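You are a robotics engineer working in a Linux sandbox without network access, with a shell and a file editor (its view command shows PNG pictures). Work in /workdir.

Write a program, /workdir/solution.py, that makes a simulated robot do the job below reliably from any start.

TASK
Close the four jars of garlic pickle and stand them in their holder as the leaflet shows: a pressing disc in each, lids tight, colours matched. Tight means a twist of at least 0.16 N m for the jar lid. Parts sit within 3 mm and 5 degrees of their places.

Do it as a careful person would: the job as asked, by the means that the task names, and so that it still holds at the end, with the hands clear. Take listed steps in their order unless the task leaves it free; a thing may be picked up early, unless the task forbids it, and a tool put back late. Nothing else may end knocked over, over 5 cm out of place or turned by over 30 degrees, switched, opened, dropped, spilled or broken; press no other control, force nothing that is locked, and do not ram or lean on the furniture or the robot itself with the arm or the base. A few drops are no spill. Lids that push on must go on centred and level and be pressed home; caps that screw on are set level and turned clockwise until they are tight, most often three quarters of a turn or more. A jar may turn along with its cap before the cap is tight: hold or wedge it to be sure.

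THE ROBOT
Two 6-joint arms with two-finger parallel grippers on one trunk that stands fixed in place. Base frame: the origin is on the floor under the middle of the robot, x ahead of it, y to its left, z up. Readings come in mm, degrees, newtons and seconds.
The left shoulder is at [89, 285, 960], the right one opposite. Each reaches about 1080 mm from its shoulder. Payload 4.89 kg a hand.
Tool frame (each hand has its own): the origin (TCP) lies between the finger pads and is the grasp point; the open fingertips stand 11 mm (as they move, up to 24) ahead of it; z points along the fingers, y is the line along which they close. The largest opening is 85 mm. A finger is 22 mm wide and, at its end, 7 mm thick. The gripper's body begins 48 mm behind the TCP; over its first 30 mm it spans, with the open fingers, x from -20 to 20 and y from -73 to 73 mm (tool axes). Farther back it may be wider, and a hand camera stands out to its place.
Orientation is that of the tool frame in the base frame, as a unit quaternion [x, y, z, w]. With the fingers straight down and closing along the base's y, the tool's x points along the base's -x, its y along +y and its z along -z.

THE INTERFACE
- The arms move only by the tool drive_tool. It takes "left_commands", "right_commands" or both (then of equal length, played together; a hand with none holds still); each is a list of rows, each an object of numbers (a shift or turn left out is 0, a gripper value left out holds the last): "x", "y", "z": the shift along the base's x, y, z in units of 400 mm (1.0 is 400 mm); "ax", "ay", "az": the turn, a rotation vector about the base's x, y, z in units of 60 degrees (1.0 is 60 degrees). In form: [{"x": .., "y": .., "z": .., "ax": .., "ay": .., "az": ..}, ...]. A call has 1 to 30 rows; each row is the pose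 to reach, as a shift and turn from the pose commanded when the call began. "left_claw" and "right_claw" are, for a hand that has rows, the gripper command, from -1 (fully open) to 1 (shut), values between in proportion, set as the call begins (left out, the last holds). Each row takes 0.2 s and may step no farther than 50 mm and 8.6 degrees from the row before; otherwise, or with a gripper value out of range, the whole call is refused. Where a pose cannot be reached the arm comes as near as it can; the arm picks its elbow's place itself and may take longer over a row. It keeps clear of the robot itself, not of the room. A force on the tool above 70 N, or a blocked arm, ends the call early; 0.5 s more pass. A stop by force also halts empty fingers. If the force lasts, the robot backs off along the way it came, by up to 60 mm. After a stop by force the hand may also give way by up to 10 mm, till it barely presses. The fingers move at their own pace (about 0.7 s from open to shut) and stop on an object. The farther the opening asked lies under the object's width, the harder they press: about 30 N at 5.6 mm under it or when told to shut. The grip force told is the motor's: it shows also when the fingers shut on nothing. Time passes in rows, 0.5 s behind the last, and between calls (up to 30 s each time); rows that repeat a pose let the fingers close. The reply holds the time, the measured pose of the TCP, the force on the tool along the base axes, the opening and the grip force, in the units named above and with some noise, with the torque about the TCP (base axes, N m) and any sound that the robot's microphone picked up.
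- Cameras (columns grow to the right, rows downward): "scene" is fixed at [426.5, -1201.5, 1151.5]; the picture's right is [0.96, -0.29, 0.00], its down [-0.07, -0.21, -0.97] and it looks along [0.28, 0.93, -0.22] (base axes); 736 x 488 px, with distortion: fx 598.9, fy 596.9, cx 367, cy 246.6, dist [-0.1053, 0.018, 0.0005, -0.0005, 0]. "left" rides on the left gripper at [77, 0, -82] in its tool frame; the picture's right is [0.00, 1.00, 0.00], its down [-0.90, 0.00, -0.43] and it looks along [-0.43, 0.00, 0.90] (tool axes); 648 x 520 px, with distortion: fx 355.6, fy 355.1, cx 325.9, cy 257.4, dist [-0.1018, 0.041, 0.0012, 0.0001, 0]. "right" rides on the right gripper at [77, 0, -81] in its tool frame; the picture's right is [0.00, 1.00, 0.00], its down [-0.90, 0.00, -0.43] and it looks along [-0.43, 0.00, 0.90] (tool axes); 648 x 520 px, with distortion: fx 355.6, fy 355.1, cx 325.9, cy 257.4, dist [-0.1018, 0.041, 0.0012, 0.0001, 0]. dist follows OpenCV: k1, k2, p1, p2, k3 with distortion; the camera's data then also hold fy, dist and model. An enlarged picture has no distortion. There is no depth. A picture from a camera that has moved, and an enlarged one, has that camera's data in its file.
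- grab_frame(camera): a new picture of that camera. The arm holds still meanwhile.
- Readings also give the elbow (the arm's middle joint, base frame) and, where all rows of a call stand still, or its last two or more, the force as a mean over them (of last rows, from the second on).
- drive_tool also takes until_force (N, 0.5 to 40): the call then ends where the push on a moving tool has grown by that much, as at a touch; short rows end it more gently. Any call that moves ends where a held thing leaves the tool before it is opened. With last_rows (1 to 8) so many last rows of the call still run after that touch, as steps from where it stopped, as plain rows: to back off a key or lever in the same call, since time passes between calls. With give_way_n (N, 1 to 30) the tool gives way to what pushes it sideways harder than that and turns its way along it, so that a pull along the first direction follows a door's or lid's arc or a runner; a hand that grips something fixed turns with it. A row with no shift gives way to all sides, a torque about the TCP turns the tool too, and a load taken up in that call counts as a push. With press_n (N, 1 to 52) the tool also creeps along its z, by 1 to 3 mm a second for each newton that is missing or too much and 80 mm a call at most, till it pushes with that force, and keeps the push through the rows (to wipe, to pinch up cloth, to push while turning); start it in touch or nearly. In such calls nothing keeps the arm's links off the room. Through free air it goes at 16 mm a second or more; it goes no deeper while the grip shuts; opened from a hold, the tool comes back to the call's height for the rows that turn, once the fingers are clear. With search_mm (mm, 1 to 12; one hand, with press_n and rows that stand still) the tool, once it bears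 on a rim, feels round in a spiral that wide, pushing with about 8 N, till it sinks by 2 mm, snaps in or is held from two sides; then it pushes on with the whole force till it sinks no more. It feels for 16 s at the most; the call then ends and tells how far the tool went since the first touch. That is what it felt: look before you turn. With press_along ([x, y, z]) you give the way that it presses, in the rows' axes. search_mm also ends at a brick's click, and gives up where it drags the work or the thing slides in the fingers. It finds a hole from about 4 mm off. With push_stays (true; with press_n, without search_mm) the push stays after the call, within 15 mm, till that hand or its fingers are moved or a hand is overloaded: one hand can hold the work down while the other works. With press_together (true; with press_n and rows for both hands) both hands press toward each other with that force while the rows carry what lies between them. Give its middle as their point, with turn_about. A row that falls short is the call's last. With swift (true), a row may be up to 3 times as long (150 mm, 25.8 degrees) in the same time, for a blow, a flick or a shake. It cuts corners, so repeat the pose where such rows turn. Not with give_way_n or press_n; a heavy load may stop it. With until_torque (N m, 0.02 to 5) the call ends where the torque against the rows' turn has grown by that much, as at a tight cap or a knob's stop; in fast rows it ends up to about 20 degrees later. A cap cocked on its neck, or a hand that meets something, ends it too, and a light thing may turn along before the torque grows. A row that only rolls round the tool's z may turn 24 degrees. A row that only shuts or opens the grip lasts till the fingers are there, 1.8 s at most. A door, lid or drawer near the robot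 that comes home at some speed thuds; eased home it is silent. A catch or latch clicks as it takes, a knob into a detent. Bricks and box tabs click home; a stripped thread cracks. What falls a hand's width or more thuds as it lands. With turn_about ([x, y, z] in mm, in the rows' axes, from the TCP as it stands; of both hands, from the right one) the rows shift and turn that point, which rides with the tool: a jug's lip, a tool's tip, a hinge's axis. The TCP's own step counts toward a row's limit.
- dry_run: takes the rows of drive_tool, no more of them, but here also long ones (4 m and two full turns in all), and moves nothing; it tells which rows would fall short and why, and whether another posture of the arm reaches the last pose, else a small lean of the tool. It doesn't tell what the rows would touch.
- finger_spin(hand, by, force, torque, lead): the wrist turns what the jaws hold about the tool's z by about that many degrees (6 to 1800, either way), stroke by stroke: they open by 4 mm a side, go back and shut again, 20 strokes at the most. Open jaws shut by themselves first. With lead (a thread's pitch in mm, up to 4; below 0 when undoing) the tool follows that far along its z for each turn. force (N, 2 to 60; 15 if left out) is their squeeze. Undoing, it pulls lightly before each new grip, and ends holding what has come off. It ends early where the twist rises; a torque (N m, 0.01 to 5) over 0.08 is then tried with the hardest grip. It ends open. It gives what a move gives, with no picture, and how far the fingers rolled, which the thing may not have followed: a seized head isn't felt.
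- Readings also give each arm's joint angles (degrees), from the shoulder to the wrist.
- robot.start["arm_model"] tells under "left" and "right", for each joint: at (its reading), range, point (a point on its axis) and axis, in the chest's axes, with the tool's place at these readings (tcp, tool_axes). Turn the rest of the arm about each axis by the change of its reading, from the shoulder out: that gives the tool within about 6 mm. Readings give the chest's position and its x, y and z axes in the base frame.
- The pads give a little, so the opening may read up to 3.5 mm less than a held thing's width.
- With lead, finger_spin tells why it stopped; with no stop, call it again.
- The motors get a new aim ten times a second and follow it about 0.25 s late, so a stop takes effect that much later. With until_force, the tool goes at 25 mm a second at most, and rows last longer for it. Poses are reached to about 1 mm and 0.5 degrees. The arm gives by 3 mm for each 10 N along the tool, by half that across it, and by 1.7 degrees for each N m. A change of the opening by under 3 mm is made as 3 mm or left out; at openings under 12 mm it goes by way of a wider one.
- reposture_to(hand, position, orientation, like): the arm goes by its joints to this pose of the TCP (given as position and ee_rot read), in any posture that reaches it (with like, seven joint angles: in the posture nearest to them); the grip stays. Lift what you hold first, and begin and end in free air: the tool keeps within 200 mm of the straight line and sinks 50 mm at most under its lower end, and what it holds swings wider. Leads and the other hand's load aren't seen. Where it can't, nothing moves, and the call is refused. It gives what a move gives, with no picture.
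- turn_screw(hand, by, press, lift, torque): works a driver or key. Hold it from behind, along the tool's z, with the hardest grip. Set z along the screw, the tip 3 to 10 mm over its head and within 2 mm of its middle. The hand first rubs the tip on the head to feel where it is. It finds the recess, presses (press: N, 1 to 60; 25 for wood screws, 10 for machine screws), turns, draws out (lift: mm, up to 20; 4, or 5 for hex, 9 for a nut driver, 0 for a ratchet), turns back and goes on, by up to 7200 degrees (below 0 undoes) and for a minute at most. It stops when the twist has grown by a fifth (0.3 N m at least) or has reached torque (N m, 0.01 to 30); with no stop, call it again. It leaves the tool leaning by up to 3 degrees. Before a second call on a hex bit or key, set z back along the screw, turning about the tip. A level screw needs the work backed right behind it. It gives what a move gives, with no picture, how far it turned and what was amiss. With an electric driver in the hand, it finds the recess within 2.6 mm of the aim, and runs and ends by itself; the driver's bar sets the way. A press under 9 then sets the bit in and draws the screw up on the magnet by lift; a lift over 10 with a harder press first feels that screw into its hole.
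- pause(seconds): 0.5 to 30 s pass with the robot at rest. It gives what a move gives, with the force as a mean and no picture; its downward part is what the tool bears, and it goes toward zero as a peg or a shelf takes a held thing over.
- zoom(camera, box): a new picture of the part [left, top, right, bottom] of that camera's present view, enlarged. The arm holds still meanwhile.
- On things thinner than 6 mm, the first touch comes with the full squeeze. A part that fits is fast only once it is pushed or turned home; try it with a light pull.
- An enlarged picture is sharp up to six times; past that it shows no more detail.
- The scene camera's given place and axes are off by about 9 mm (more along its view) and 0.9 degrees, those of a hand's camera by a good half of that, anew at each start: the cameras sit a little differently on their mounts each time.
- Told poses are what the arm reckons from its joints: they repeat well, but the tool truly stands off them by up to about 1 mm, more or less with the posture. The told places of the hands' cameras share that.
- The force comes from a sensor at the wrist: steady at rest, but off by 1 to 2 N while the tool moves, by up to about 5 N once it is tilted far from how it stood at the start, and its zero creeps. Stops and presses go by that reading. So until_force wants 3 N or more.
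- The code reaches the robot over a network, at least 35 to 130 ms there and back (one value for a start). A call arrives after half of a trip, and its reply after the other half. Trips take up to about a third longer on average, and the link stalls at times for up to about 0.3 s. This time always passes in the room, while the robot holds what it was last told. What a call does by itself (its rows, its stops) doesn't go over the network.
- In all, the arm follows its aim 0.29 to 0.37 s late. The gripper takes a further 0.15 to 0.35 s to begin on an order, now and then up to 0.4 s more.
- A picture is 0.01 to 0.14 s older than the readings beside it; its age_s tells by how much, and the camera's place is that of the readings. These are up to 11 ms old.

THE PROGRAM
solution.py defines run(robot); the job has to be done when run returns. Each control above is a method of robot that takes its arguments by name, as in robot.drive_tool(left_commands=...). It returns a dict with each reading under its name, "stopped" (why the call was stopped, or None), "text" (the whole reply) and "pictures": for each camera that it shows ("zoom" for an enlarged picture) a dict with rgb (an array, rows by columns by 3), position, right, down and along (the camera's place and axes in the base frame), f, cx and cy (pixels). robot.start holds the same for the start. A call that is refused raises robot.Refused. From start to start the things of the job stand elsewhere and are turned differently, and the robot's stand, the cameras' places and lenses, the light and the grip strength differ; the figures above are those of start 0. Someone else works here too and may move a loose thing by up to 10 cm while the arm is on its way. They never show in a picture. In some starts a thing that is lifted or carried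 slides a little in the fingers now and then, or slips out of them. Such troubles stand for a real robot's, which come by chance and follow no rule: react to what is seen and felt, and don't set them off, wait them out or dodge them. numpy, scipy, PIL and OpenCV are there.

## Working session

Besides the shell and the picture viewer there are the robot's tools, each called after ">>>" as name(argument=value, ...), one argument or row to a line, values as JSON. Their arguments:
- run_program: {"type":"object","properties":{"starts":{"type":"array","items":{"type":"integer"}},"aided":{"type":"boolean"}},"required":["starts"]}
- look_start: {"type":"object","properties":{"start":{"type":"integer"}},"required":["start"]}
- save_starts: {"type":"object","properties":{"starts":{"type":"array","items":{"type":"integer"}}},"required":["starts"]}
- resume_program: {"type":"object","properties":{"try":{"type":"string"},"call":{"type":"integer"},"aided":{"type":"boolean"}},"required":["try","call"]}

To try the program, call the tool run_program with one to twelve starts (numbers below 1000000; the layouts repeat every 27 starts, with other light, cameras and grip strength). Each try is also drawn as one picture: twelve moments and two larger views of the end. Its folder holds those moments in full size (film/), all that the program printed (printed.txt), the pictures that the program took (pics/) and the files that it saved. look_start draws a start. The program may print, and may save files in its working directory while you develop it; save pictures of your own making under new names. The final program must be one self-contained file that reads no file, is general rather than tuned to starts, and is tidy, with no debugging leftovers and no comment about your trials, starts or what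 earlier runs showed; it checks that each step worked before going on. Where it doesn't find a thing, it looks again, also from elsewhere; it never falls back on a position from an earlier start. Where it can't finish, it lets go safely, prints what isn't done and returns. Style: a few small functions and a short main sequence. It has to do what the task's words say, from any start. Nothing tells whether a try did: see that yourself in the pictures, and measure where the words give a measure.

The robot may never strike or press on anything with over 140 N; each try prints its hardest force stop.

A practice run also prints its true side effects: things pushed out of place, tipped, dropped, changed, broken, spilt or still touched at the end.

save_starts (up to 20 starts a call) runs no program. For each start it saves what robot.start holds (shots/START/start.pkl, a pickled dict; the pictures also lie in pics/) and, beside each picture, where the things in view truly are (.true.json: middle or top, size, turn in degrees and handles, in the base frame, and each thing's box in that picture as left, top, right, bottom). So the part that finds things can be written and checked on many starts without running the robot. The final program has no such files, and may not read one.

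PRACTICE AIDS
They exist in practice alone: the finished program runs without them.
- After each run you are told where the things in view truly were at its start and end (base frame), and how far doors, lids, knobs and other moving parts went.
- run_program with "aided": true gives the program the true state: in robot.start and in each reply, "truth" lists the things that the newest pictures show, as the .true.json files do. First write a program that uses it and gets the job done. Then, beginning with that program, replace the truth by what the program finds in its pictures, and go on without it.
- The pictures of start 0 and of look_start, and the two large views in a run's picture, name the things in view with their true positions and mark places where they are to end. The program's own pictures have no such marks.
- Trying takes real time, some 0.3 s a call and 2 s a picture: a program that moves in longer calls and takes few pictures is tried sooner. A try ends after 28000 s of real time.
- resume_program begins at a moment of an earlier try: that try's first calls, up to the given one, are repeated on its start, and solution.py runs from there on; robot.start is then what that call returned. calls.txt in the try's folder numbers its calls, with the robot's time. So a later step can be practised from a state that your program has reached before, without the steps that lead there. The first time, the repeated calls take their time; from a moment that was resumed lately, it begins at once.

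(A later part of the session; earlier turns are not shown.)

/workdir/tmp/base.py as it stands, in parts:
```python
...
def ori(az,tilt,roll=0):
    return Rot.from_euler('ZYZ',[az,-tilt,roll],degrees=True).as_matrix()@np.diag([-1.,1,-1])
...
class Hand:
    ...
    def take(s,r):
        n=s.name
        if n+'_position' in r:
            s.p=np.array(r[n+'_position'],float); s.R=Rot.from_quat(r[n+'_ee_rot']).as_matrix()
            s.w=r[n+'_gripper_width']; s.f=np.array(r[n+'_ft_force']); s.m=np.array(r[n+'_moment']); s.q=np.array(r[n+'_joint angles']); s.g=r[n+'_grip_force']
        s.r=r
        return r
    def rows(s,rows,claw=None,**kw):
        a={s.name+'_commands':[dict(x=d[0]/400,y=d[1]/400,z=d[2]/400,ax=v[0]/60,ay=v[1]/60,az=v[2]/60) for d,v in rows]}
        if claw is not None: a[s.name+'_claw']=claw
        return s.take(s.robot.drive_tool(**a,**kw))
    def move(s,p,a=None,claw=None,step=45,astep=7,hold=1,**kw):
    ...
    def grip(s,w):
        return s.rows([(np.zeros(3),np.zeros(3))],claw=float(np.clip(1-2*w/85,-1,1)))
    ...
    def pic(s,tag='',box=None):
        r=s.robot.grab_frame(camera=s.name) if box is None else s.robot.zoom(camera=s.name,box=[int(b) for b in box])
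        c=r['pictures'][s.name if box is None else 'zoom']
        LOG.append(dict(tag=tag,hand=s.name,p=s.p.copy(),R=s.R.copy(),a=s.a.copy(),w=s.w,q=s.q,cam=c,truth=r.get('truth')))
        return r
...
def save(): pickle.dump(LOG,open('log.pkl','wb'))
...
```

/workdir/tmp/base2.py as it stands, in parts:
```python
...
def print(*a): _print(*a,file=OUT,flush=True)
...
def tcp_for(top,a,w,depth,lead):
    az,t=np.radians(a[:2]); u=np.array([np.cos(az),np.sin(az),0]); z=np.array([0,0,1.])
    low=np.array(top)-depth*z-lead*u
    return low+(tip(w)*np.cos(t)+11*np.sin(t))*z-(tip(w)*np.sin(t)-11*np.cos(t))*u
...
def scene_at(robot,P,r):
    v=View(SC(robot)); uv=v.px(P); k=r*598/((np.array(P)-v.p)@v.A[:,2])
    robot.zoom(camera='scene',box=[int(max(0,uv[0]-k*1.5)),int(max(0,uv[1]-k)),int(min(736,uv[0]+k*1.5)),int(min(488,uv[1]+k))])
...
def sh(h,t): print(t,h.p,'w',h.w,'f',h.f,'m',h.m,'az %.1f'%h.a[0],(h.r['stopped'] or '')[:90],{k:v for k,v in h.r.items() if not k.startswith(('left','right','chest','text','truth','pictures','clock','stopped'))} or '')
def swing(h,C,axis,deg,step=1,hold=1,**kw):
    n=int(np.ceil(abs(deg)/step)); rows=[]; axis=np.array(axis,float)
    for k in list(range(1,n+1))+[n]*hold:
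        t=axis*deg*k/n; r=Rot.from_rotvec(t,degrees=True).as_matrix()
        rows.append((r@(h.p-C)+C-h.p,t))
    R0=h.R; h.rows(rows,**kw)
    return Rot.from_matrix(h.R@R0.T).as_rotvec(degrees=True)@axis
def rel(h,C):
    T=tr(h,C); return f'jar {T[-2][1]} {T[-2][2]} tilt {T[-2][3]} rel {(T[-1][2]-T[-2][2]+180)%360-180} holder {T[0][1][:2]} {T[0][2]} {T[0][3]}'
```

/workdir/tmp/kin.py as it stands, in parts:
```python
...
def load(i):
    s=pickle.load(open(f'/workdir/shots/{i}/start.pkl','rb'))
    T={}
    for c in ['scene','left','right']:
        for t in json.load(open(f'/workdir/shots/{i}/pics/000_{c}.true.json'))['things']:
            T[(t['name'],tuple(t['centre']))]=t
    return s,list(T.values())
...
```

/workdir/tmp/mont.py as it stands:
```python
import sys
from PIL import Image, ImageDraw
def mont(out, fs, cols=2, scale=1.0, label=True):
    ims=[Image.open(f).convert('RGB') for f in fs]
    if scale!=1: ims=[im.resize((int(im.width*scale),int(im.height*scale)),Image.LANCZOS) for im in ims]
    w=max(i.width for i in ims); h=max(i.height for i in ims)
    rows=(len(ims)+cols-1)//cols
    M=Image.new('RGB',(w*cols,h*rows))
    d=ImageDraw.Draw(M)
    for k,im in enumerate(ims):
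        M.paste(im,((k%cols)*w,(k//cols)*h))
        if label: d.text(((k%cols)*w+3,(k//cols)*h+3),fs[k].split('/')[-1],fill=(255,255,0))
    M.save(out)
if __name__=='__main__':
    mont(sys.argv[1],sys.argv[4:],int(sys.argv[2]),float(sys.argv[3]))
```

```bash
cd /workdir; for r in 008 009 010 011 012; do echo == $r; cut -c1-230 runs/${r}_start1/out.txt | tail -32; done
```

```text
== 008
open [906.6  16.9 841.9] w 59.5 f [-0.4 -0.8 -0.3] m [ 0.08 -0.04  0.02] az -77.9  
pause [906.6  16.9 841.8] w 59.5 f [-0.2 -1.1 -0.5] m [ 0.11 -0.03  0.01] az -77.9  
back [903.   14.6 837.9] w 59.5 f [ 0.2  0.7 -1. ] m [-0.15 -0.01 -0.08] az -30.0  
grip [903.   14.4 841.2] w 49.7 f [-0.5  0.4 -0.5] m [-0.09 -0.06 -0.03] az -30.0  
5 263 [904.6  16.4 841. ] w 49.7 f [-1.1  0.5  4.6] m [ 0.02 -0.02  0.08] az -53.8  
5 287 [906.7  17.2 840.8] w 49.7 f [0.2 1.7 5.6] m [ 0.05 -0.01  0.06] az -77.8  
[('der', [908.0, 49.0, 752.0], -102.0, 0, 764.0), ('jar', [909.0, 11.0, 786.0], -110.0, 0, 825.0), ('lid', [908.0, 11.0, 823.0], -19.0, 1, 830.0)]
open [906.8  17.2 840.8] w 58.8 f [-0.4 -0.8 -1.2] m [ 0.02 -0.06  0.01] az -77.8  
pause [906.8  17.2 840.9] w 58.8 f [-0.4 -0.8 -0.9] m [ 0.04 -0.06  0.01] az -77.8  
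back [902.8  13.9 836.8] w 58.8 f [-0.2  0.5 -1.4] m [-0.13 -0.09 -0.05] az -30.0  
grip [903.1  15.  840.7] w 50.1 f [-0.4 -0.3 -0.4] m [ 0.   -0.05 -0.02] az -30.0  
6 311 [904.9  16.7 839.6] w 50.1 f [-5.8  1.8 25.4] m [-0.15 -0.02  0.03] az -54.0  
6 335 [907.5  18.  839.5] w 50.1 f [-4.2  3.5 25.1] m [-0.16  0.    0.07] az -77.9  
[('der', [908.0, 49.0, 752.0], -102.0, 0, 764.0), ('jar', [909.0, 11.0, 785.0], -111.0, 0, 825.0), ('lid', [909.0, 11.0, 822.0], -67.0, 0, 829.0)]
open [907.7  18.  839.6] w 58.8 f [-0.4 -0.6 -1.2] m [ 0.   -0.04  0.03] az -77.9  
pause [907.7  18.  839.7] w 58.8 f [-0.4 -0.8 -1.4] m [-0.01 -0.05  0.02] az -77.9  
back [902.3  13.3 822.8] w 58.8 f [ 0.2  0.7 -0.5] m [-0.13  0.02 -0.08] az -30.0  
grip [903.3  15.1 839.6] w 50.1 f [-0.6 -0.1 -1. ] m [-0.06 -0.11 -0.03] az -30.0  
7 359 [905.   17.3 838.9] w 50.1 f [-3.8  3.4 25.1] m [0.01 0.   0.13] az -53.7  
7 383 [908.3  17.7 834.5] w 49.7 f [-3.1  2.9 24.9] m [-0.07  0.08  0.02] az -77.7  
[('der', [908.0, 48.0, 752.0], -102.0, 0, 764.0), ('jar', [910.0, 12.0, 785.0], -114.0, 0, 825.0), ('lid', [910.0, 11.0, 821.0], -108.0, 0, 828.0)]
open [908.5  17.6 834.7] w 59.5 f [-0.5 -0.6 -0.8] m [ 0.02 -0.05  0.05] az -77.7  
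pause [908.5  17.6 834.7] w 59.5 f [-0.4 -0.7 -0.6] m [ 0.03 -0.03  0.03] az -77.7  
back [902.2  13.8 818.7] w 59.5 f [-0.5 -0.1 -0.7] m [-0.03 -0.08 -0.01] az -30.0  
grip [902.8  14.6 834.5] w 49.7 f [-1.2  0.3 -0.5] m [-0.08 -0.18  0.01] az -30.0  
8 399 [904.7  16.8 833.7] w 49.7 f [-1.6 -0.2  2. ] m [-0.11  0.13 -0.07] az -45.9 stopped in row 4 (left hand): the torque grew by the amount asked; the commanded pose is n 
8 416 [907.5  17.9 833.1] w 49.7 f [-2.2 -0.3  1.5] m [ 0.    0.03 -0.02] az -63.0 stopped in row 5 (left hand): the torque grew by the amount asked; the commanded pose is n 
[('der', [910.0, 48.0, 752.0], -102.0, 0, 764.0), ('jar', [911.0, 11.0, 786.0], -147.0, 0, 825.0), ('lid', [911.0, 11.0, 822.0], -140.0, 0, 828.0)]
open [907.4  17.9 832. ] w 59.1 f [-0.5 -1.  -0.9] m [ 0.07 -0.05  0.04] az -63.0  
pause [907.4  17.8 832.1] w 59.1 f [-0.6 -1.1 -0.9] m [ 0.09 -0.06  0.04] az -63.0  
back [903.3  14.6 833.4] w 59.1 f [ 0.2  0.1 -0.8] m [-0.06  0.02 -0.04] az -30.0  
grip [903.3  14.8 833.5] w 49.7 f [ 0.2  0.2 -0.8] m [-0.08  0.01 -0.04] az -30.0  
== 009
12 60 [903.8  16.6 838.5] w 50.1 f [-3.5  2.7 11.6] m [ 0.11 -0.13  0.11] az -40.0  
12 70 [905.   17.1 838.2] w 50.1 f [-2.7  2.1 12.9] m [ 0.06 -0.15  0.09] az -50.1  
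12 79 [905.7  17.2 838.1] w 50.1 f [ 0.5 -0.1 11.9] m [-0.11  0.02  0.04] az -59.8  
12 90 [907.   17.8 838.2] w 50.1 f [-0.9  2.3 12. ] m [ 0.01 -0.12  0.12] az -70.1  
12 100 [908.4  18.1 838.2] w 50.1 f [ 1.8  1.5 12.2] m [ 0.04 -0.11  0.09] az -80.1  
[('der', [908.0, 48.0, 752.0], -102.0, 0, 764.0), ('jar', [910.0, 11.0, 785.0], 180.0, 0, 825.0), ('lid', [910.0, 11.0, 822.0], -167.0, 0, 828.0)]
back [901.8  13.8 835.1] w 58.8 f [-0.2  0.1 -1. ] m [-0.07 -0.06 -0.03] az -30.0  
grip [902.8  15.7 838.5] w 49.7 f [ 0.4 -0.7  1. ] m [-0.04 -0.1  -0.06] az -30.0  
18 110 [903.8  16.5 838.1] w 49.7 f [-5.8  3.6 20.3] m [-0.1  -0.19 -0.02] az -39.9  
18 119 [904.9  17.3 838.1] w 49.7 f [-3.4  2.6 18.3] m [-0.17 -0.05  0.11] az -49.7  
18 129 [906.5  17.9 837.8] w 49.7 f [-1.5  1.1 18.3] m [-0.06 -0.11  0.15] az -59.8  
18 140 [907.2  18.5 837.5] w 49.7 f [-1.1  1.1 17.8] m [-0.08 -0.11  0.15] az -69.8  
18 149 [909.   19.2 837.6] w 49.7 f [-0.9  2.1 18.2] m [-0.09 -0.06  0.14] az -79.7  
[('der', [909.0, 48.0, 752.0], -102.0, 0, 764.0), ('jar', [910.0, 11.0, 785.0], 138.0, 0, 825.0), ('lid', [910.0, 11.0, 821.0], 144.0, 0, 828.0)]
back [902.1  13.6 832.5] w 58.8 f [-0.8 -0.1 -0.6] m [-0.03 -0.11  0.  ] az -30.0  
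grip [902.9  15.  838. ] w 49.7 f [-0.6  0.3  0.1] m [-0.06 -0.04 -0.02] az -30.0  
6 159 [903.8  15.7 838. ] w 49.7 f [-0.7  1.1  5.8] m [-0.1   0.04  0.08] az -39.8  
6 169 [904.4  16.4 837.9] w 49.7 f [0.1 0.9 6.1] m [-0.07 -0.09  0.07] az -49.9  
6 179 [905.7  17.3 837.9] w 49.7 f [0.4 1.7 7.5] m [ 0.06 -0.06  0.13] az -59.8  
6 189 [906.7  17.7 837.8] w 49.7 f [1.4 2.5 6.7] m [-0.06  0.07  0.05] az -69.8  
6 199 [907.1  17.3 837.9] w 49.7 f [1.1 1.8 7. ] m [0.14 0.05 0.08] az -79.8  
[('der', [909.0, 47.0, 752.0], -102.0, 0, 764.0), ('jar', [909.0, 9.0, 786.0], 88.0, 1, 826.0), ('lid', [909.0, 9.0, 822.0], 94.0, 1, 829.0)]
back [903.   14.9 839. ] w 59.5 f [ 0.1 -0.2 -1.1] m [-0.02 -0.02 -0.02] az -30.0  
grip [902.8  14.9 838.1] w 50.1 f [ 0.   0.5 -0.3] m [-0.11  0.02 -0.07] az -30.0  
22 209 [903.7  15.7 837.2] w 50.1 f [-4.3  2.8 21.6] m [-0.25 -0.04  0.07] az -39.9  
22 219 [904.7  16.6 835.9] w 49.7 f [-2.4  0.8 22.5] m [-0.15 -0.08  0.16] az -49.9  
22 229 [906.3  17.2 835.8] w 49.7 f [-2.9  1.6 22.3] m [-0.23 -0.12  0.13] az -59.7  
22 239 [907.2  17.4 835.6] w 49.7 f [-1.4  1.1 22.2] m [-0.08  0.1   0.1 ] az -69.8  
22 249 [908.2  17.5 835.3] w 49.7 f [ 0.6 -0.4 21.4] m [ 0.01 -0.11  0.13] az -79.9  
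[('der', [909.0, 47.0, 752.0], -102.0, 0, 764.0), ('jar', [910.0, 10.0, 785.0], 43.0, 0, 825.0), ('lid', [910.0, 10.0, 821.0], 49.0, 0, 828.0)]
back [901.3  14.4 827.8] w 59.5 f [-0.1  0.2 -0.6] m [-0.07 -0.03 -0.04] az -30.0  
grip [903.   15.3 839. ] w 49.7 f [ 0.  -0.3 -0.9] m [-0.05 -0.01 -0.04] az -30.0  
== 010
start [903.3  15.1 839.5] w 50.1 f [-0.5 -0.2 -0.7] m [-0.02 -0.07 -0.01] az -30.0  
[907.46  12.7  827.53]
free [907.4  12.8 858.9] w 32.0 f [-0.4  0.2 -0.2] m [-0.08 -0.07 -0.03] az -30.0  
touch [907.3  11.6 854.1] w 32.0 f [-0.5  0.1  0.4] m [-0.06 -0.05  0.  ] az -30.0 stopped in row 6 (left hand): the force on the tool changed by as much as was asked; the c 
40 8 T 0.06 jar -111.0 lid -74.0 rel 37.0 [908.3  10.7 851.3] w 38.4 f [-4.9 -0.2 41.3] m [-0.14  0.12  0.04] az -38.0  
40 16 T 0.11 jar -112.0 lid -82.0 rel 30.0 [908.1  10.8 851.5] w 36.4 f [-3.3 -1.4 37.5] m [-0.1   0.19  0.09] az -46.0  
40 24 T -0.06 jar -112.0 lid -87.0 rel 25.0 [908.4  10.2 850.2] w 39.3 f [-0.2 -3.3 35.9] m [-0.03 -0.03 -0.09] az -54.0  
40 32 T 0.05 jar -113.0 lid -93.0 rel 20.0 [907.8  10.2 851. ] w 34.8 f [-0.6 -3.7 39.5] m [0.05 0.13 0.02] az -61.9  
40 40 T 0.11 jar -114.0 lid -97.0 rel 17.0 [907.7  10.1 850.8] w 34.8 f [-1.5 -4.9 39.3] m [-0.02  0.1   0.09] az -69.9  
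40 48 T 0.10 jar -115.0 lid -98.0 rel 17.0 [907.2   9.6 850.1] w 35.6 f [-1.8 -4.8 39. ] m [-0.03 -0.03  0.07] az -77.8  
[('der', [908.0, 49.0, 752.0], -102.0, 0, 764.0), ('jar', [909.0, 12.0, 785.0], -115.0, 0, 825.0), ('lid', [909.0, 12.0, 821.0], -98.0, 0, 828.0)]
up [906.5  10.5 852.2] w 31.2 f [ 1.3 -4.7 13.4] m [ 0.16 -0.14 -0.03] az -77.8  
== 011
relief [908.1  16.8 827.1] w 49.7 f [ 1.3 -0.7  7.4] m [ 0.04 -0.43  0.06] az -78.6  
open [908.   16.8 827.2] w 59.1 f [-0.9 -1.  -0.6] m [ 0.1  -0.11  0.05] az -78.6  
up [906.   16.6 826.4] w 59.1 f [ 0.  -1.3 -1.1] m [0.11 0.01 0.  ] az -78.6  
grip [903.2  14.8 839.9] w 49.7 f [-1.   0.4 -0.5] m [-0.1  -0.13 -0.06] az -30.0  
free [903.2  14.8 839.9] w 49.7 f [-1.   0.1 -0.6] m [-0.1  -0.12 -0.04] az -30.0  
35 56 g 30.9 T 0.00 jar -151.0 lid -116.0 rel 35.0 [904.5  14.9 828.1] w 49.1 f [-2.7  0.7 29.5] m [-0.21 -0.13 -0.04] az -37.1  
35 62 g 30.9 T 0.23 jar -156.0 lid -123.0 rel 33.0 [904.9  16.1 827.8] w 49.1 f [-5.1  1.8 34.5] m [-0.1  -0.13  0.18] az -43.8  
35 69 g 30.5 T 0.31 jar -163.0 lid -130.0 rel 33.0 [905.4  16.5 827.7] w 49.1 f [-6.6  1.2 36.3] m [-0.01  0.01  0.25] az -50.8  
35 76 g 30.5 T 0.24 jar -170.0 lid -137.0 rel 33.0 [905.8  16.7 827.8] w 49.1 f [-2.2  0.9 35. ] m [-0.05  0.07  0.19] az -57.9  
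35 83 g 31.0 T 0.27 jar -177.0 lid -144.0 rel 33.0 [906.6  17.2 827.5] w 49.1 f [-3.   0.3 34.2] m [-0.12  0.05  0.22] az -64.7  
35 90 g 31.5 T 0.24 jar 177.0 lid -151.0 rel 32.0 [907.4  17.3 827.6] w 49.1 f [-2.8  0.5 35.1] m [-0.11  0.02  0.19] az -71.7  
35 97 g 30.6 T 0.31 jar 170.0 lid -158.0 rel 32.0 [908.2  17.8 827.7] w 49.1 f [-3.5  2.1 35.1] m [0.02 0.22 0.25] az -78.6  
[('der', [908.0, 48.0, 752.0], -102.0, 0, 764.0), ('jar', [910.0, 11.0, 785.0], 170.0, 0, 825.0), ('lid', [910.0, 11.0, 822.0], -158.0, 0, 829.0)]
paused [908.2  17.8 827.7] w 49.1 f [-3.2  1.6 35.3] m [0.06 0.17 0.11] az -78.6  
relief [908.4  17.5 827.8] w 49.1 f [ 1.7 -1.5  6.8] m [ 0.07 -0.37  0.09] az -78.6  
open [908.2  17.5 827.9] w 59.1 f [-0.8 -1.5 -0.5] m [ 0.16 -0.08  0.06] az -78.6  
up [906.4  17.5 827.6] w 59.1 f [ 0.  -1.3 -1.4] m [0.08 0.01 0.01] az -78.6  
grip [907.   18.6 840.1] w 49.1 f [ 0.2 -1.4 -0.2] m [ 0.13 -0.04  0.02] az -78.0  
free [907.   18.6 840.1] w 49.1 f [ 0.2 -1.3  0.1] m [ 0.14 -0.01  0.02] az -78.0  
35 90 g 31.1 T -0.02 jar 170.0 lid -152.0 rel 38.0 [907.   18.  827.3] w 49.1 f [-3.7  0.  28. ] m [-0.13  0.17 -0.02] az -71.3  
35 84 g 30.1 T -0.22 jar 176.0 lid -145.0 rel 39.0 [906.5  18.  827.2] w 49.1 f [-4.8  0.  34.8] m [-0.04  0.31 -0.23] az -64.9  
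35 77 g 30.6 T -0.28 jar -177.0 lid -138.0 rel 39.0 [905.4  17.2 827.2] w 49.1 f [-4.3 -0.2 36. ] m [ 0.07  0.18 -0.28] az -57.7  
35 70 g 31.0 T -0.30 jar -170.0 lid -131.0 rel 39.0 [904.9  17.  827.1] w 49.1 f [-7.  -0.6 34.3] m [-0.07  0.08 -0.31] az -50.8  
35 63 g 30.8 T -0.34 jar -163.0 lid -125.0 rel 38.0 [904.3  16.3 827. ] w 49.1 f [-6.7 -0.3 35.2] m [-0.12  0.18 -0.35] az -44.0  
35 56 g 30.6 T -0.34 jar -156.0 lid -117.0 rel 39.0 [903.5  15.2 827.1] w 49.1 f [-7.  -0.6 34.8] m [-0.09  0.13 -0.34] az -36.7  
35 49 g 30.8 T -0.27 jar -149.0 lid -110.0 rel 39.0 [903.1  14.8 827.1] w 49.1 f [-7.3 -2.1 35.2] m [-0.03  0.07 -0.27] az -29.6  
[('der', [908.0, 48.0, 752.0], -102.0, 0, 764.0), ('jar', [910.0, 11.0, 785.0], -149.0, 0, 825.0), ('lid', [910.0, 11.0, 822.0], -110.0, 0, 829.0)]
paused [903.2  14.8 827.1] w 49.1 f [-6.7 -1.6 35.3] m [-0.06  0.13 -0.15] az -29.6  
relief [903.6  14.7 827.3] w 49.1 f [-2.5 -1.7  9.2] m [-0.11 -0.21 -0.07] az -29.6  
open [903.5  14.9 827.2] w 59.5 f [-0.7  0.3 -0.3] m [-0.07 -0.08 -0.03] az -29.6  
up [903.8  16.  826.2] w 59.5 f [-0.7  0.3 -0.6] m [-0.07 -0.09 -0.04] az -29.6  
grip [906.3  17.8 839.5] w 49.7 f [ 0.8 -0.5 -0.3] m [ 0.02 -0.03  0.01] az -78.0  
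== 012
start [903.3  15.1 839.5] w 50.1 f [-0.5 -0.2 -0.7] m [-0.02 -0.07 -0.01] az -30.0  
[907.46  12.7  827.53]
lean 1.2 M -0.23 f [0.9 1.4 0.6] [902.1  13.4 839.7] 50.1 jar [909.0, 11.0, 786.0] -111.0 tilt 1 rel 44.0 holder [908.0, 49.0] -102.0 0
lean 1.9 M -0.24 f [1.3 0.6 2.7] [901.1  12.7 840.1] 50.1 jar [909.0, 10.0, 786.0] -111.0 tilt 2 rel 44.0 holder [908.0, 49.0] -102.0 0
lean 3.0 M -0.19 f [0.6 0.7 4.1] [899.4  11.3 840.6] 50.1 jar [908.0, 10.0, 787.0] -111.0 tilt 3 rel 44.0 holder [908.0, 49.0] -102.0 0
lean 3.9 M -0.22 f [ 0.2 -0.2  3.5] [898.5  11.1 840.7] 50.1 jar [907.0, 10.0, 787.0] -111.0 tilt 4 rel 44.0 holder [908.0, 49.0] -102.0 0
lean 5.1 M -0.40 f [0.5 1.4 5.5] [897.3  10.1 840.8] 50.1 jar [907.0, 9.0, 787.0] -111.0 tilt 5 rel 44.0 holder [908.0, 49.0] -102.0 0
lean 6.0 M -0.37 f [0.4 1.3 5.5] [896.2   8.9 841.1] 50.1 jar [907.0, 9.0, 787.0] -111.0 tilt 6 rel 44.0 holder [908.0, 49.0] -102.0 0
lean 7.1 M -0.28 f [0.7 1.  6. ] [895.1   8.1 841.2] 50.1 jar [906.0, 9.0, 788.0] -111.0 tilt 7 rel 44.0 holder [908.0, 49.0] -102.0 0
lean 8.2 M -0.37 f [0.6 2.5 6.5] [894.1   6.7 841.3] 50.1 jar [906.0, 9.0, 788.0] -110.0 tilt 8 rel 43.0 holder [908.0, 48.0] -102.0 0
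twist 6.1 T 0.01 M -0.31 f [2.  0.7 6.2] [894.1   7.9 841.5] 50.1 jar [906.0, 9.0, 788.0] -110.0 tilt 8 rel 37.0 holder [908.0, 48.0] -102.0 0
twist 11.9 T 0.03 M -0.22 f [1.  1.4 5.3] [894.8   8.3 841.3] 50.1 jar [906.0, 9.0, 788.0] -111.0 tilt 8 rel 32.0 holder [908.0, 48.0] -102.0 0
twist 17.6 T 0.15 M -0.33 f [2.2 1.2 6.6] [895.    8.5 841.4] 50.1 jar [906.0, 9.0, 788.0] -111.0 tilt 8 rel 27.0 holder [908.0, 48.0] -102.0 0
twist 23.7 T 0.17 M -0.27 f [0.9 2.6 6.5] [895.5   9.  841.6] 50.1 jar [906.0, 8.0, 788.0] -112.0 tilt 8 rel 22.0 holder [908.0, 48.0] -102.0 0
twist 29.7 T 0.15 M -0.17 f [0.7 1.5 6.3] [896.2   9.1 841.5] 50.1 jar [905.0, 8.0, 788.0] -114.0 tilt 8 rel 17.0 holder [908.0, 48.0] -102.0 0
twist 36.0 T 0.16 M -0.13 f [1.8 0.  6.1] [896.3   9.4 841.6] 50.1 jar [905.0, 8.0, 788.0] -118.0 tilt 8 rel 15.0 holder [908.0, 48.0] -102.0 0
twist 41.8 T 0.15 M -0.15 f [0.2 2.1 6. ] [897.2   9.4 841.8] 50.1 jar [905.0, 8.0, 788.0] -124.0 tilt 8 rel 15.0 holder [908.0, 48.0] -102.0 0
twist 47.5 T 0.26 M -0.03 f [0.1 0.4 6.5] [897.8   9.5 841.8] 50.1 jar [905.0, 8.0, 788.0] -129.0 tilt 8 rel 15.0 holder [907.0, 48.0] -102.0 0
twist 53.8 T 0.24 M -0.02 f [0.4 1.  5.9] [897.8   9.3 841.9] 50.1 jar [905.0, 8.0, 788.0] -134.0 tilt 9 rel 13.0 holder [907.0, 48.0] -102.0 0
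back [907.3  16.6 839.5] w 50.1 f [-1.  -1.1 -0.9] m [ 0.13 -0.24  0.1 ] az -30.0  
jar [908.0, 10.0, 786.0] -134.0 tilt 1 rel 13.0 holder [907.0, 48.0] -102.0 0
```

```bash
cd /workdir; ls runs/003_start4/pics runs/004_start1/pics runs/012_start1/pics runs/012_start1/film | grep -v json | tr '\n' ' '; python3 -c "
import sys; sys.path.insert(0,'tmp')
from kin import *
np.set_printoptions(precision=2,suppress=True,linewidth=200)
s,T=load(1)
for h in ['left','right']:
    m=s['arm_model'][h]
    for k in m: print(k,np.array(m[k]).tolist())
print([k for k in s])
"
```

```text
runs/003_start4/pics: 000_left.png 000_right.png 000_scene.png 001_zoom.png 002_zoom.png 003_zoom.png 004_zoom.png 005_zoom.png 006_zoom.png 007_zoom.png  runs/004_start1/pics: 000_left.png 000_right.png 000_scene.png 002_left.png 004_left.png 007_left.png 009_left.png 010_zoom.png 013_zoom.png 015_left.png 021_left.png 023_left.png 025_left.png 026_zoom.png 029_left.png 030_zoom.png 031_scene.png 033_left.png 035_left.png 037_left.png 040_left.png 042_left.png  runs/012_start1/film: 00_173s.png 01_181s.png 02_184s.png 03_186s.png 04_190s.png 05_192s.png 06_195s.png 07_198s.png 08_201s.png 09_203s.png 10_206s.png 11_211s.png  runs/012_start1/pics: 150_scene.png 152_scene.png 154_scene.png 156_scene.png 158_scene.png 160_scene.png 162_scene.png 164_scene.png 165_scene.png 166_zoom.png 168_scene.png 170_scene.png 172_scene.png 174_scene.png 176_scene.png 178_scene.png 180_scene.png 182_scene.png 184_scene.png 186_scene.png at [-2.9, 17.4, 0.0, 89.7, 107.11, 90.0, -2.92]
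range [[-170.0, 170.0], [-95.0, 112.0], [0.0, 0.0], [2.0, 164.0], [-66.0, 273.0], [-170.0, 170.0], [-175.0, 175.0]]
point [[60.0, 420.0, 0.0], [67.0, 282.2, 0.0], [67.0, 282.2, 0.0], [187.3, 419.4, 405.5], [561.5, 438.4, 290.2], [567.9, 311.6, 290.2], [667.8, 316.6, 190.2]]
axis [[0.0, 0.0, -1.0], [-0.0506, 0.9987, 0.0], [0.0, 0.0, 0.0], [-0.0506, 0.9987, 0.0], [0.0506, -0.9987, 0.0], [0.9987, 0.0506, 0.0], [0.0, -0.0001, 1.0]]
slides [False, False, False, False, False, False, False]
tcp [667.8, 316.6, 48.2]
tool_axes [[-1.0, 0.0004, 0.0], [0.0004, 1.0, 0.0001], [0.0, 0.0001, -1.0]]
at [11.96, 2.81, 0.0, 95.67, 98.49, 90.01, 11.97]
range [[-170.0, 170.0], [-95.0, 112.0], [0.0, 0.0], [2.0, 164.0], [-66.0, 273.0], [-170.0, 170.0], [-175.0, 175.0]]
point [[60.0, -420.0, 0.0], [31.4, -285.0, 0.0], [31.4, -285.0, 0.0], [78.9, -408.8, 424.5], [458.2, -328.5, 366.7], [431.9, -204.3, 366.7], [529.8, -183.6, 266.7]]
axis [[0.0, 0.0, 1.0], [-0.2072, 0.9783, 0.0], [0.0, 0.0, 0.0], [-0.2072, 0.9783, 0.0], [0.2072, -0.9783, 0.0], [-0.9783, -0.2072, -0.0002], [0.0003, -0.0002, -1.0]]
slides [False, False, False, False, False, False, False]
tcp [529.8, -183.6, 124.7]
tool_axes [[-1.0, 0.0001, -0.0003], [0.0001, 1.0, -0.0002], [0.0003, -0.0002, -1.0]]
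['stopped', 'text', 'clock', 'left_position', 'left_ee_rot', 'left_ft_force', 'left_moment', 'left_gripper_width', 'left_grip_force', 'left_joint angles', 'left_elbow', 'right_position', 'right_ee_rot', 'right_ft_force', 'right_moment', 'right_gripper_width', 'right_grip_force', 'right_joint angles', 'right_elbow', 'chest position', 'chest axes', 'pictures', 'arm_model']
```

View /workdir/runs/012_start1/film/05_192s.png

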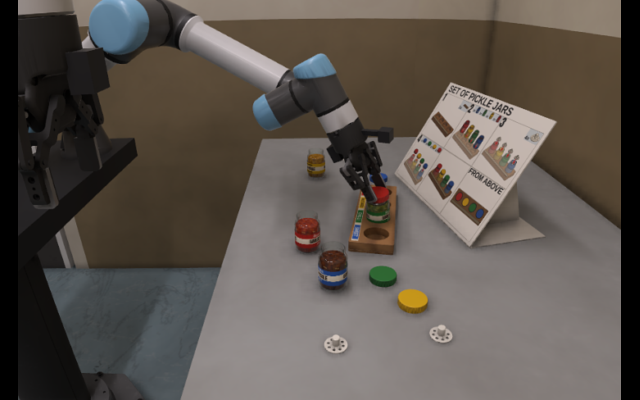

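```bash
cd /workdir; python3 tmp/mont.py tmp/m.png 3 0.8 runs/003_start4/pics/00[1-6]_zoom.png; cat runs/008_start1/calls.txt | sed -n '115,119p' | cut -c1-200
```

```text
115 172.1 s drive_tool
116 173.2 s drive_tool
117 175.3 s drive_tool
118 178.2 s drive_tool
119 181.5 s drive_tool
```

View /workdir/tmp/m.png

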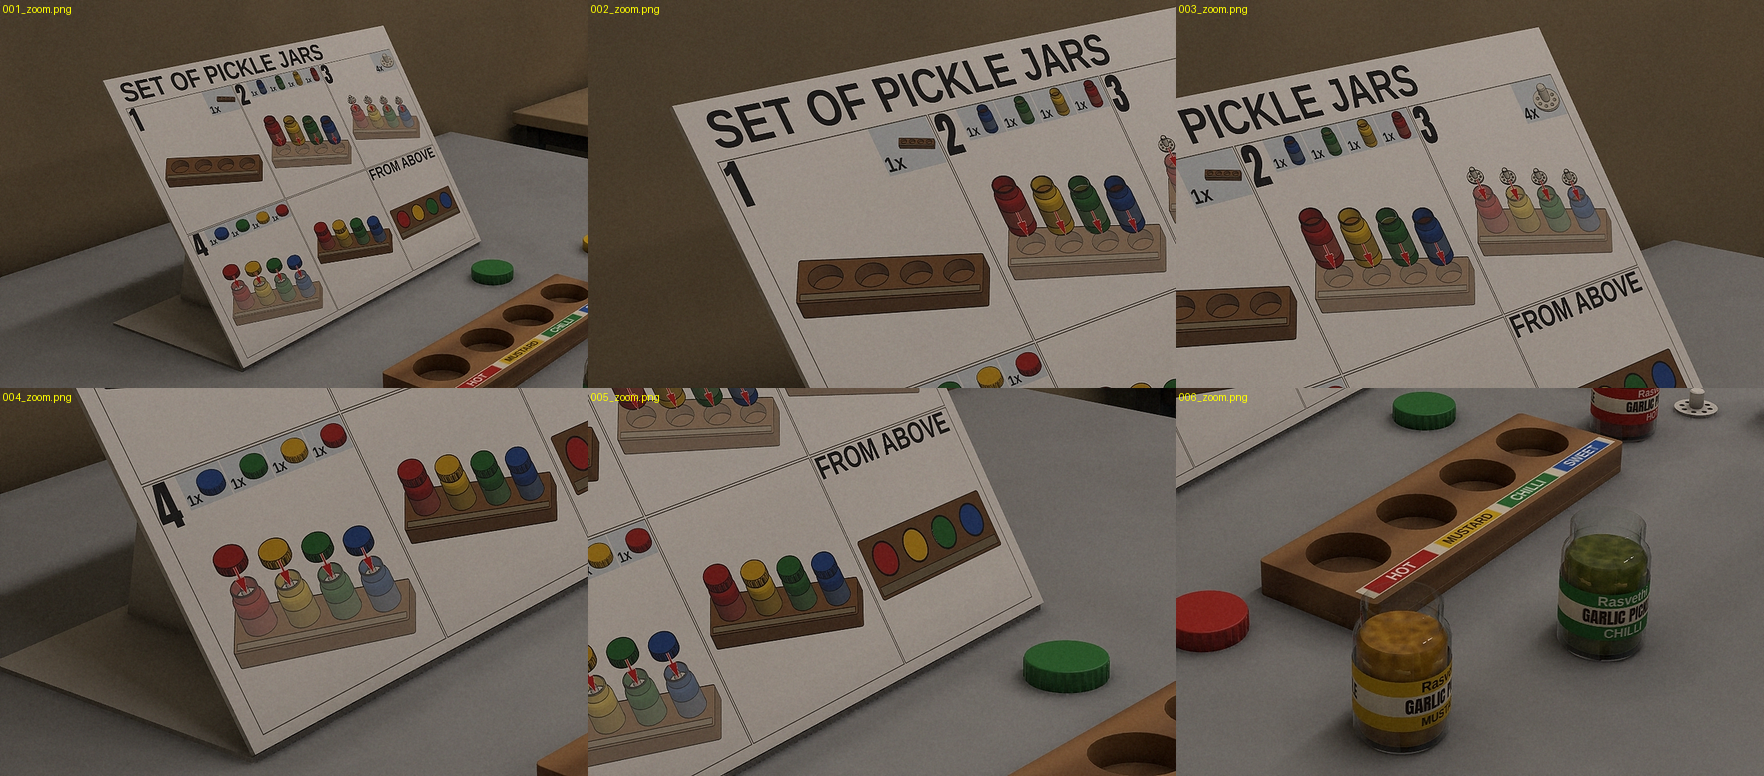

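```bash
cd /workdir; cat > tmp/e9.py <<'EOF'
def dry(h,p,a):
    a=np.array(a,float); rows=[]
    for t in (.5,.8,1):
        d=(np.array(p)-h.p)*t; v=Rot.from_matrix(ori(*(h.a+(a-h.a)*t))@h.R.T).as_rotvec(degrees=True)
        rows.append(dict(x=d[0]/400,y=d[1]/400,z=d[2]/400,ax=v[0]/60,ay=v[1]/60,az=v[2]/60))
    return h.robot.dry_run(**{h.name+'_commands':rows})['text']
def run(robot):
  try:
    h=Hand(robot,'left',[-30,25,180]); g=Hand(robot,'right',[0,0,0])
    r=robot.pause(seconds=1); h.take(r); g.take(r); sh(h,'start')
    C=h.p-tcp_for([0,0,0],h.a,50,11.5,6); print(C)
    h.grip(62); h.move(h.p+50*Z); h.move(h.p+[-30,90,50],[-70,25,180])
    a=[-12,58,0]; zt=ori(*a)[:,2]; P=np.r_[C[:2],786]-4*zt
    g.move(P-110*zt+60*Z,a,claw=1-2*62/85); sh(g,'pre'); print(g.q)
    g.move(P-60*zt); g.move(P,step=10,until_force=6); sh(g,'at')
    g.grip(0); sh(g,'grip'); print(rel(h,C))
    scene_at(robot,C+[-50,0,30],130)
    g.pic('hold')
    h.take(g.r)
    for t in (25,35):
        for az in (0,-20,-40,-60,-80,-100,-120):
            a=[az,t,180]; print(a,dry(h,tcp_for(C,a,50,11.5,6),a)[:400])
  finally: save()
EOF
cat tmp/vis.py tmp/base.py tmp/base2.py tmp/e9.py > solution.py
```

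```text
(no output)
```

>>> resume_program(
  try="008_start1",
  call=117,
  aided=true,
)

```text
start 1: the program ran to its end; ended at 194 s after 26 calls; force stops 0; side effects: pickle jar green is still touched; picture: runs/013_start1/film.png
truly, at the start (base frame, mm): wooden jar holder middle [907.0, 49.0, 752.0], turned -102.0 degrees; pickle jar middle [750.0, -73.0, 779.0], turned -113.0 degrees; pressing disc middle [792.0, -355.0, 749.0], turned -107.0 degrees; pickle jar middle [775.0, 326.0, 779.0], turned -64.0 degrees; pressing disc middle [788.0, 415.0, 749.0], turned -70.0 degrees; pickle jar middle [767.0, 191.0, 779.0], turned -98.0 degrees; pressing disc middle [957.0, -341.0, 749.0], turned -91.0 degrees; pickle jar middle [795.0, -200.0, 779.0], turned -81.0 degrees; pressing disc middle [880.0, 457.0, 749.0], turned -110.0 degrees; jar lid middle [867.0, 281.0, 747.0], turned -92.0 degrees; jar lid middle [928.0, -262.0, 747.0], turned -90.0 degrees; jar lid middle [889.0, -188.0, 747.0], turned -113.0 degrees; jar lid middle [951.0, 285.0, 747.0], turned -84.0 degrees
truly, at the end (base frame, mm): wooden jar holder middle [908.0, 49.0, 752.0], turned -102.0 degrees; pickle jar middle [789.0, -72.0, 779.0], turned -113.0 degrees; pressing disc middle [792.0, -355.0, 749.0], turned -107.0 degrees; pickle jar middle [775.0, 326.0, 779.0], turned -64.0 degrees; pressing disc middle [910.0, 12.0, 815.0], turned -92.0 degrees; pickle jar middle [910.0, 12.0, 786.0], turned -111.0 degrees; pressing disc middle [957.0, -341.0, 749.0], turned -91.0 degrees; pickle jar middle [795.0, -200.0, 779.0], turned -81.0 degrees; pressing disc middle [880.0, 457.0, 749.0], turned -110.0 degrees; jar lid middle [910.0, 12.0, 822.0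], turned -67.0 degrees; jar lid middle [928.0, -262.0, 747.0], turned -90.0 degrees; jar lid middle [889.0, -188.0, 747.0], turned -113.0 degrees; jar lid middle [951.0, 285.0, 747.0], turned -84.0 degrees; leaflet middle [1139.0, 134.0, 873.0], turned -79.0 degrees
```

```bash
cd /workdir; cat runs/013_start1/out.txt; ls runs/013_start1/pics | grep png; python3 tmp/mont.py tmp/m.png 2 1 runs/013_start1/pics/*zoom.png runs/013_start1/pics/*right.png
```

```text
start [903.3  15.1 839.5] w 50.1 f [-0.5 -0.2 -0.7] m [-0.02 -0.07 -0.01] az -30.0  
[907.46  12.7  827.53]
pre [813.1  33.  906.6] w 62.4 f [ 1.5 -2.1 -0.7] m [ 0.1  -0.03  0.14] az -12.0  
[ 31.5  56.1   0.   71.1 176.3 125.9  26.8]
at [904.1  13.1 787.8] w 62.0 f [ 1.  -2.  -0.4] m [ 0.1  -0.04  0.16] az -12.0  {'the right forearm leant on something, up to 6 N': ''}
grip [904.   13.2 788.1] w 51.2 f [ 1.8 -1.6 -0.1] m [ 0.1  -0.03  0.18] az -12.0  
jar [910.0, 12.0, 786.0] -111.0 tilt 0 rel 44.0 holder [908.0, 49.0] -102.0 0
[0, 25, 180] left hand would fall short: row 2, 3 (row 2: joint 6 at its end (1 is at the shoulder); short by 13.0 mm and 7.0 degrees; no clear posture reaches the last pose from here; it does with the tool turned by [-27.0, 0.0, -13.0] degrees about the base axes)
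[-20, 25, 180] left hand would fall short: row 3 (row 3: joint 6 at its end (1 is at the shoulder); short by 5.0 mm and 2.0 degrees; no clear posture reaches the last pose from here; it does with the tool turned by [-13.0, 5.0, -6.0] degrees about the base axes)
[-40, 25, 180] every row is in reach
[-60, 25, 180] every row is in reach
[-80, 25, 180] every row is in reach
[-100, 25, 180] every row is in reach
[-120, 25, 180] left hand would fall short: row 2, 3 (row 2: joint 3 at its end (1 is at the shoulder); short by 5.0 mm and 2.0 degrees; no clear posture reaches the last pose from here; it does with the tool turned by [-14.0, -24.0, 13.0] degrees about the base axes)
[0, 35, 180] left hand would fall short: row 2, 3 (row 2: joint 6 at its end (1 is at the shoulder); short by 13.0 mm and 7.0 degrees; no clear posture reaches the last pose from here; it does with the tool turned by [0.0, 15.0, 0.0] degrees about the base axes)
[-20, 35, 180] left hand would fall short: row 3 (row 3: the arm would meet the other arm; short by 21.0 mm and 8.0 degrees; no clear posture reaches the last pose from here; it does with the tool turned by [-12.0, 4.0, -9.0] degrees about the base axes)
[-40, 35, 180] every row is in reach
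[-60, 35, 180] every row is in reach
[-80, 35, 180] every row is in reach
[-100, 35, 180] every row is in reach
[-120, 35, 180] left hand would fall short: row 2, 3 (row 2: joint 3 at its end (1 is at the shoulder); short by 5.0 mm and 2.0 degrees; no clear posture reaches the last pose from here; it does with the tool turned by [-12.0, -21.0, 17.0] degrees about the base axes)
157_scene.png
158_scene.png
159_zoom.png
160_right.png
```

View /workdir/tmp/m.png

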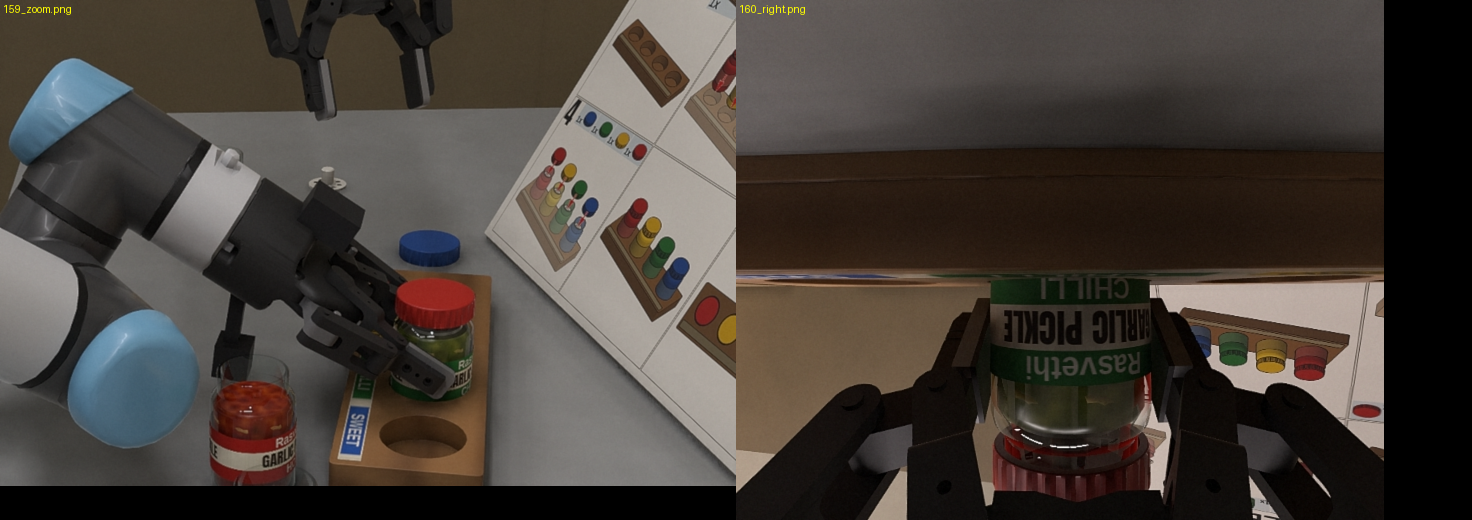

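```bash
cd /workdir; tail -n 30 runs/013_start1/calls.txt | head -22; cat > tmp/e10.py <<'EOF'
def run(robot):
  try:
    h=Hand(robot,'left',[-70,25,180]); g=Hand(robot,'right',[-12,58,0])
    r=robot.pause(seconds=1); h.take(r); g.take(r); sh(h,'start')
    C=np.array([907.46,12.7,827.53]); a=[-40,25,180]
    P=tcp_for(C,a,50,11.5,6)
    h.move(P+40*Z,a); h.move(P,step=10,until_force=5); sh(h,'at'); h.grip(0); sh(h,'grip')
    scene_at(robot,C+[-50,0,30],130)
    r=robot.pause(seconds=1); h.take(r); g.take(r); m0=h.m.copy(); f0=h.f.copy(); n0=g.m.copy(); e0=g.f.copy()
    tot=0
    for k in range(14):
        tot+=swing(h,C,-Z,4,step=2,hold=3); g.take(h.r)
        M=h.m-m0+np.cross((h.p-C)/1000,h.f-f0); N=g.m-n0+np.cross((g.p-C)/1000,g.f-e0)
        print(f'{tot:.1f} T {M[2]:.2f} N {N[2]:.2f} f',h.f-f0,g.f-e0,h.p,h.w,rel(h,C)[:52],h.r['stopped'],[k for k in h.r if ' ' in k and 'joint' not in k and 'chest' not in k])
        if M[2]>.55: break
    scene_at(robot,C+[-50,0,30],130)
  finally: save()
EOF
cat tmp/vis.py tmp/base.py tmp/base2.py tmp/e10.py > solution.py
```

```text
114 169.8 s pause
115 172.1 s drive_tool
116 173.2 s drive_tool
117 175.3 s drive_tool
118 176.9 s pause
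119 178.2 s drive_tool
120 179.5 s drive_tool
121 181.7 s drive_tool
122 185.4 s drive_tool
123 186.9 s drive_tool
124 190.2 s drive_tool
125 192.1 s drive_tool
126 192.2 s grab_frame
127 192.3 s grab_frame
128 192.4 s zoom
129 192.5 s grab_frame
130 192.6 s dry_run
131 192.7 s dry_run
132 192.8 s dry_run
133 192.9 s dry_run
134 193.0 s dry_run
135 193.1 s dry_run
```

>>> resume_program(
  try="013_start1",
  call=125,
  aided=true,
)

```text
start 1: the program ran to its end; ended at 227 s after 36 calls; force stops 0; side effects: pickle lid red is still touched; pickle jar green is still touched; picture: runs/014_start1/film.png
truly, at the start (base frame, mm): wooden jar holder middle [907.0, 49.0, 752.0], turned -102.0 degrees; pickle jar middle [750.0, -73.0, 779.0], turned -113.0 degrees; pressing disc middle [792.0, -355.0, 749.0], turned -107.0 degrees; pickle jar middle [775.0, 326.0, 779.0], turned -64.0 degrees; pressing disc middle [788.0, 415.0, 749.0], turned -70.0 degrees; pickle jar middle [767.0, 191.0, 779.0], turned -98.0 degrees; pressing disc middle [957.0, -341.0, 749.0], turned -91.0 degrees; pickle jar middle [795.0, -200.0, 779.0], turned -81.0 degrees; pressing disc middle [880.0, 457.0, 749.0], turned -110.0 degrees; jar lid middle [867.0, 281.0, 747.0], turned -92.0 degrees; jar lid middle [928.0, -262.0, 747.0], turned -90.0 degrees; jar lid middle [889.0, -188.0, 747.0], turned -113.0 degrees; jar lid middle [951.0, 285.0, 747.0], turned -84.0 degrees
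truly, at the end (base frame, mm): wooden jar holder middle [908.0, 49.0, 752.0], turned -102.0 degrees; pickle jar middle [789.0, -72.0, 779.0], turned -113.0 degrees; pressing disc middle [792.0, -355.0, 749.0], turned -107.0 degrees; pickle jar middle [775.0, 326.0, 779.0], turned -64.0 degrees; pressing disc middle [910.0, 12.0, 815.0], turned -92.0 degrees; pickle jar middle [910.0, 12.0, 786.0], turned -111.0 degrees; pressing disc middle [957.0, -341.0, 749.0], turned -91.0 degrees; pickle jar middle [795.0, -200.0, 779.0], turned -81.0 degrees; pressing disc middle [880.0, 457.0, 749.0], turned -110.0 degrees; jar lid middle [910.0, 12.0, 822.0], turned -66.0 degrees; jar lid middle [928.0, -262.0, 747.0], turned -90.0 degrees; jar lid middle [889.0, -188.0, 747.0], turned -113.0 degrees; jar lid middle [951.0, 285.0, 747.0], turned -84.0 degrees; leaflet middle [1139.0, 134.0, 873.0], turned -79.0 degrees
```

```bash
cd /workdir; cat runs/014_start1/out.txt; python3 tmp/mont.py tmp/m.png 2 1 runs/014_start1/pics/*zoom.png
```

```text
start [873.4 104.6 939.6] w 62.0 f [-1.  -0.7 -0.5] m [ 0.05 -0.12  0.06] az -70.0  
at [903.8  16.1 850.7] w 62.0 f [ 0.  -0.9 -0.2] m [ 0.02 -0.05  0.04] az -40.0 stopped in row 5 (left hand): the force on the tool changed by as much as was asked (hand  
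grip [904.5  17.5 854.4] w 0.0 f [1.  2.6 4.3] m [ 0.01 -0.07 -0.02] az -40.0  
4.1 T 0.05 N -0.06 f [-0.6 -2.3 -0.1] [ 0.1  0.7 -0.1] [904.6  17.4 854.4] 0.0 jar [910.0, 12.0, 786.0] -111.0 tilt 0 rel 45.0 hold None ['left_mean force', 'right_mean force']
8.0 T 0.02 N 0.02 f [-2.7 -2.2 -0.7] [1.7 0.7 0.3] [904.7  17.2 854.4] 0.0 jar [910.0, 12.0, 786.0] -111.0 tilt 0 rel 45.0 hold None ['left_mean force', 'right_mean force']
12.2 T 0.06 N -0.01 f [-2.  -3.5 -0.4] [ 0.9  0.8 -0.3] [905.   17.  854.4] 0.0 jar [910.0, 12.0, 786.0] -111.0 tilt 0 rel 45.0 hold None ['left_mean force', 'right_mean force']
16.4 T 0.02 N -0.08 f [-1.5 -2.4 -1. ] [0.3 1.7 0.1] [904.9  17.1 854.4] 0.0 jar [910.0, 12.0, 786.0] -111.0 tilt 0 rel 45.0 hold None ['left_mean force', 'right_mean force']
20.4 T 0.00 N -0.03 f [-1.4 -2.9 -0.3] [0.5 1.4 0. ] [905.2  17.3 854.4] 0.0 jar [910.0, 12.0, 786.0] -111.0 tilt 0 rel 45.0 hold None ['left_mean force', 'right_mean force']
24.0 T 0.06 N -0.04 f [-2.  -4.1 -1.5] [1.6 1.9 0.2] [905.3  17.5 854.4] 0.0 jar [910.0, 12.0, 786.0] -111.0 tilt 0 rel 45.0 hold None ['left_mean force', 'right_mean force']
28.2 T 0.05 N -0.05 f [-2.6 -4.1 -0.3] [2.  2.4 0.4] [905.5  17.5 854.3] 0.0 jar [910.0, 12.0, 786.0] -111.0 tilt 0 rel 45.0 hold None ['left_mean force', 'right_mean force']
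32.3 T 0.06 N -0.06 f [-2.  -3.3 -1.3] [1.2 2.4 0.2] [905.8  17.6 854.3] 0.0 jar [910.0, 12.0, 786.0] -111.0 tilt 0 rel 45.0 hold None ['left_mean force', 'right_mean force']
35.9 T 0.06 N -0.03 f [-1.3 -3.9 -0.8] [2.4 2.7 0.4] [905.8  17.6 854.2] 0.0 jar [910.0, 12.0, 786.0] -111.0 tilt 0 rel 45.0 hold None ['left_mean force', 'right_mean force']
40.2 T 0.06 N -0.04 f [-2.6 -3.1 -0.4] [0.9 2.6 0.1] [906.5  17.6 854.2] 0.0 jar [910.0, 12.0, 786.0] -111.0 tilt 0 rel 45.0 hold None ['left_mean force', 'right_mean force']
44.3 T 0.04 N -0.05 f [-3.9 -3.6 -0.3] [ 1.7  2.7 -0.2] [906.8  17.5 854.1] 0.0 jar [910.0, 12.0, 786.0] -111.0 tilt 0 rel 45.0 hold None ['left_mean force', 'right_mean force']
48.4 T 0.08 N -0.04 f [-2.8 -3.7  0.3] [3.2 2.3 0.1] [906.8  17.6 854.1] 0.0 jar [910.0, 12.0, 786.0] -111.0 tilt 0 rel 45.0 hold None ['left_mean force', 'right_mean force']
52.4 T 0.07 N -0.09 f [-2.6 -4.4 -0.7] [ 1.9  2.6 -0.1] [907.5  17.7 854.2] 0.0 jar [910.0, 12.0, 786.0] -111.0 tilt 0 rel 45.0 hold None ['left_mean force', 'right_mean force']
56.3 T 0.09 N -0.02 f [-2.7 -4.2  0.2] [2.2 2.6 0.2] [907.5  17.8 854.2] 0.0 jar [910.0, 12.0, 786.0] -111.0 tilt 0 rel 45.0 hold None ['left_mean force', 'right_mean force']
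```

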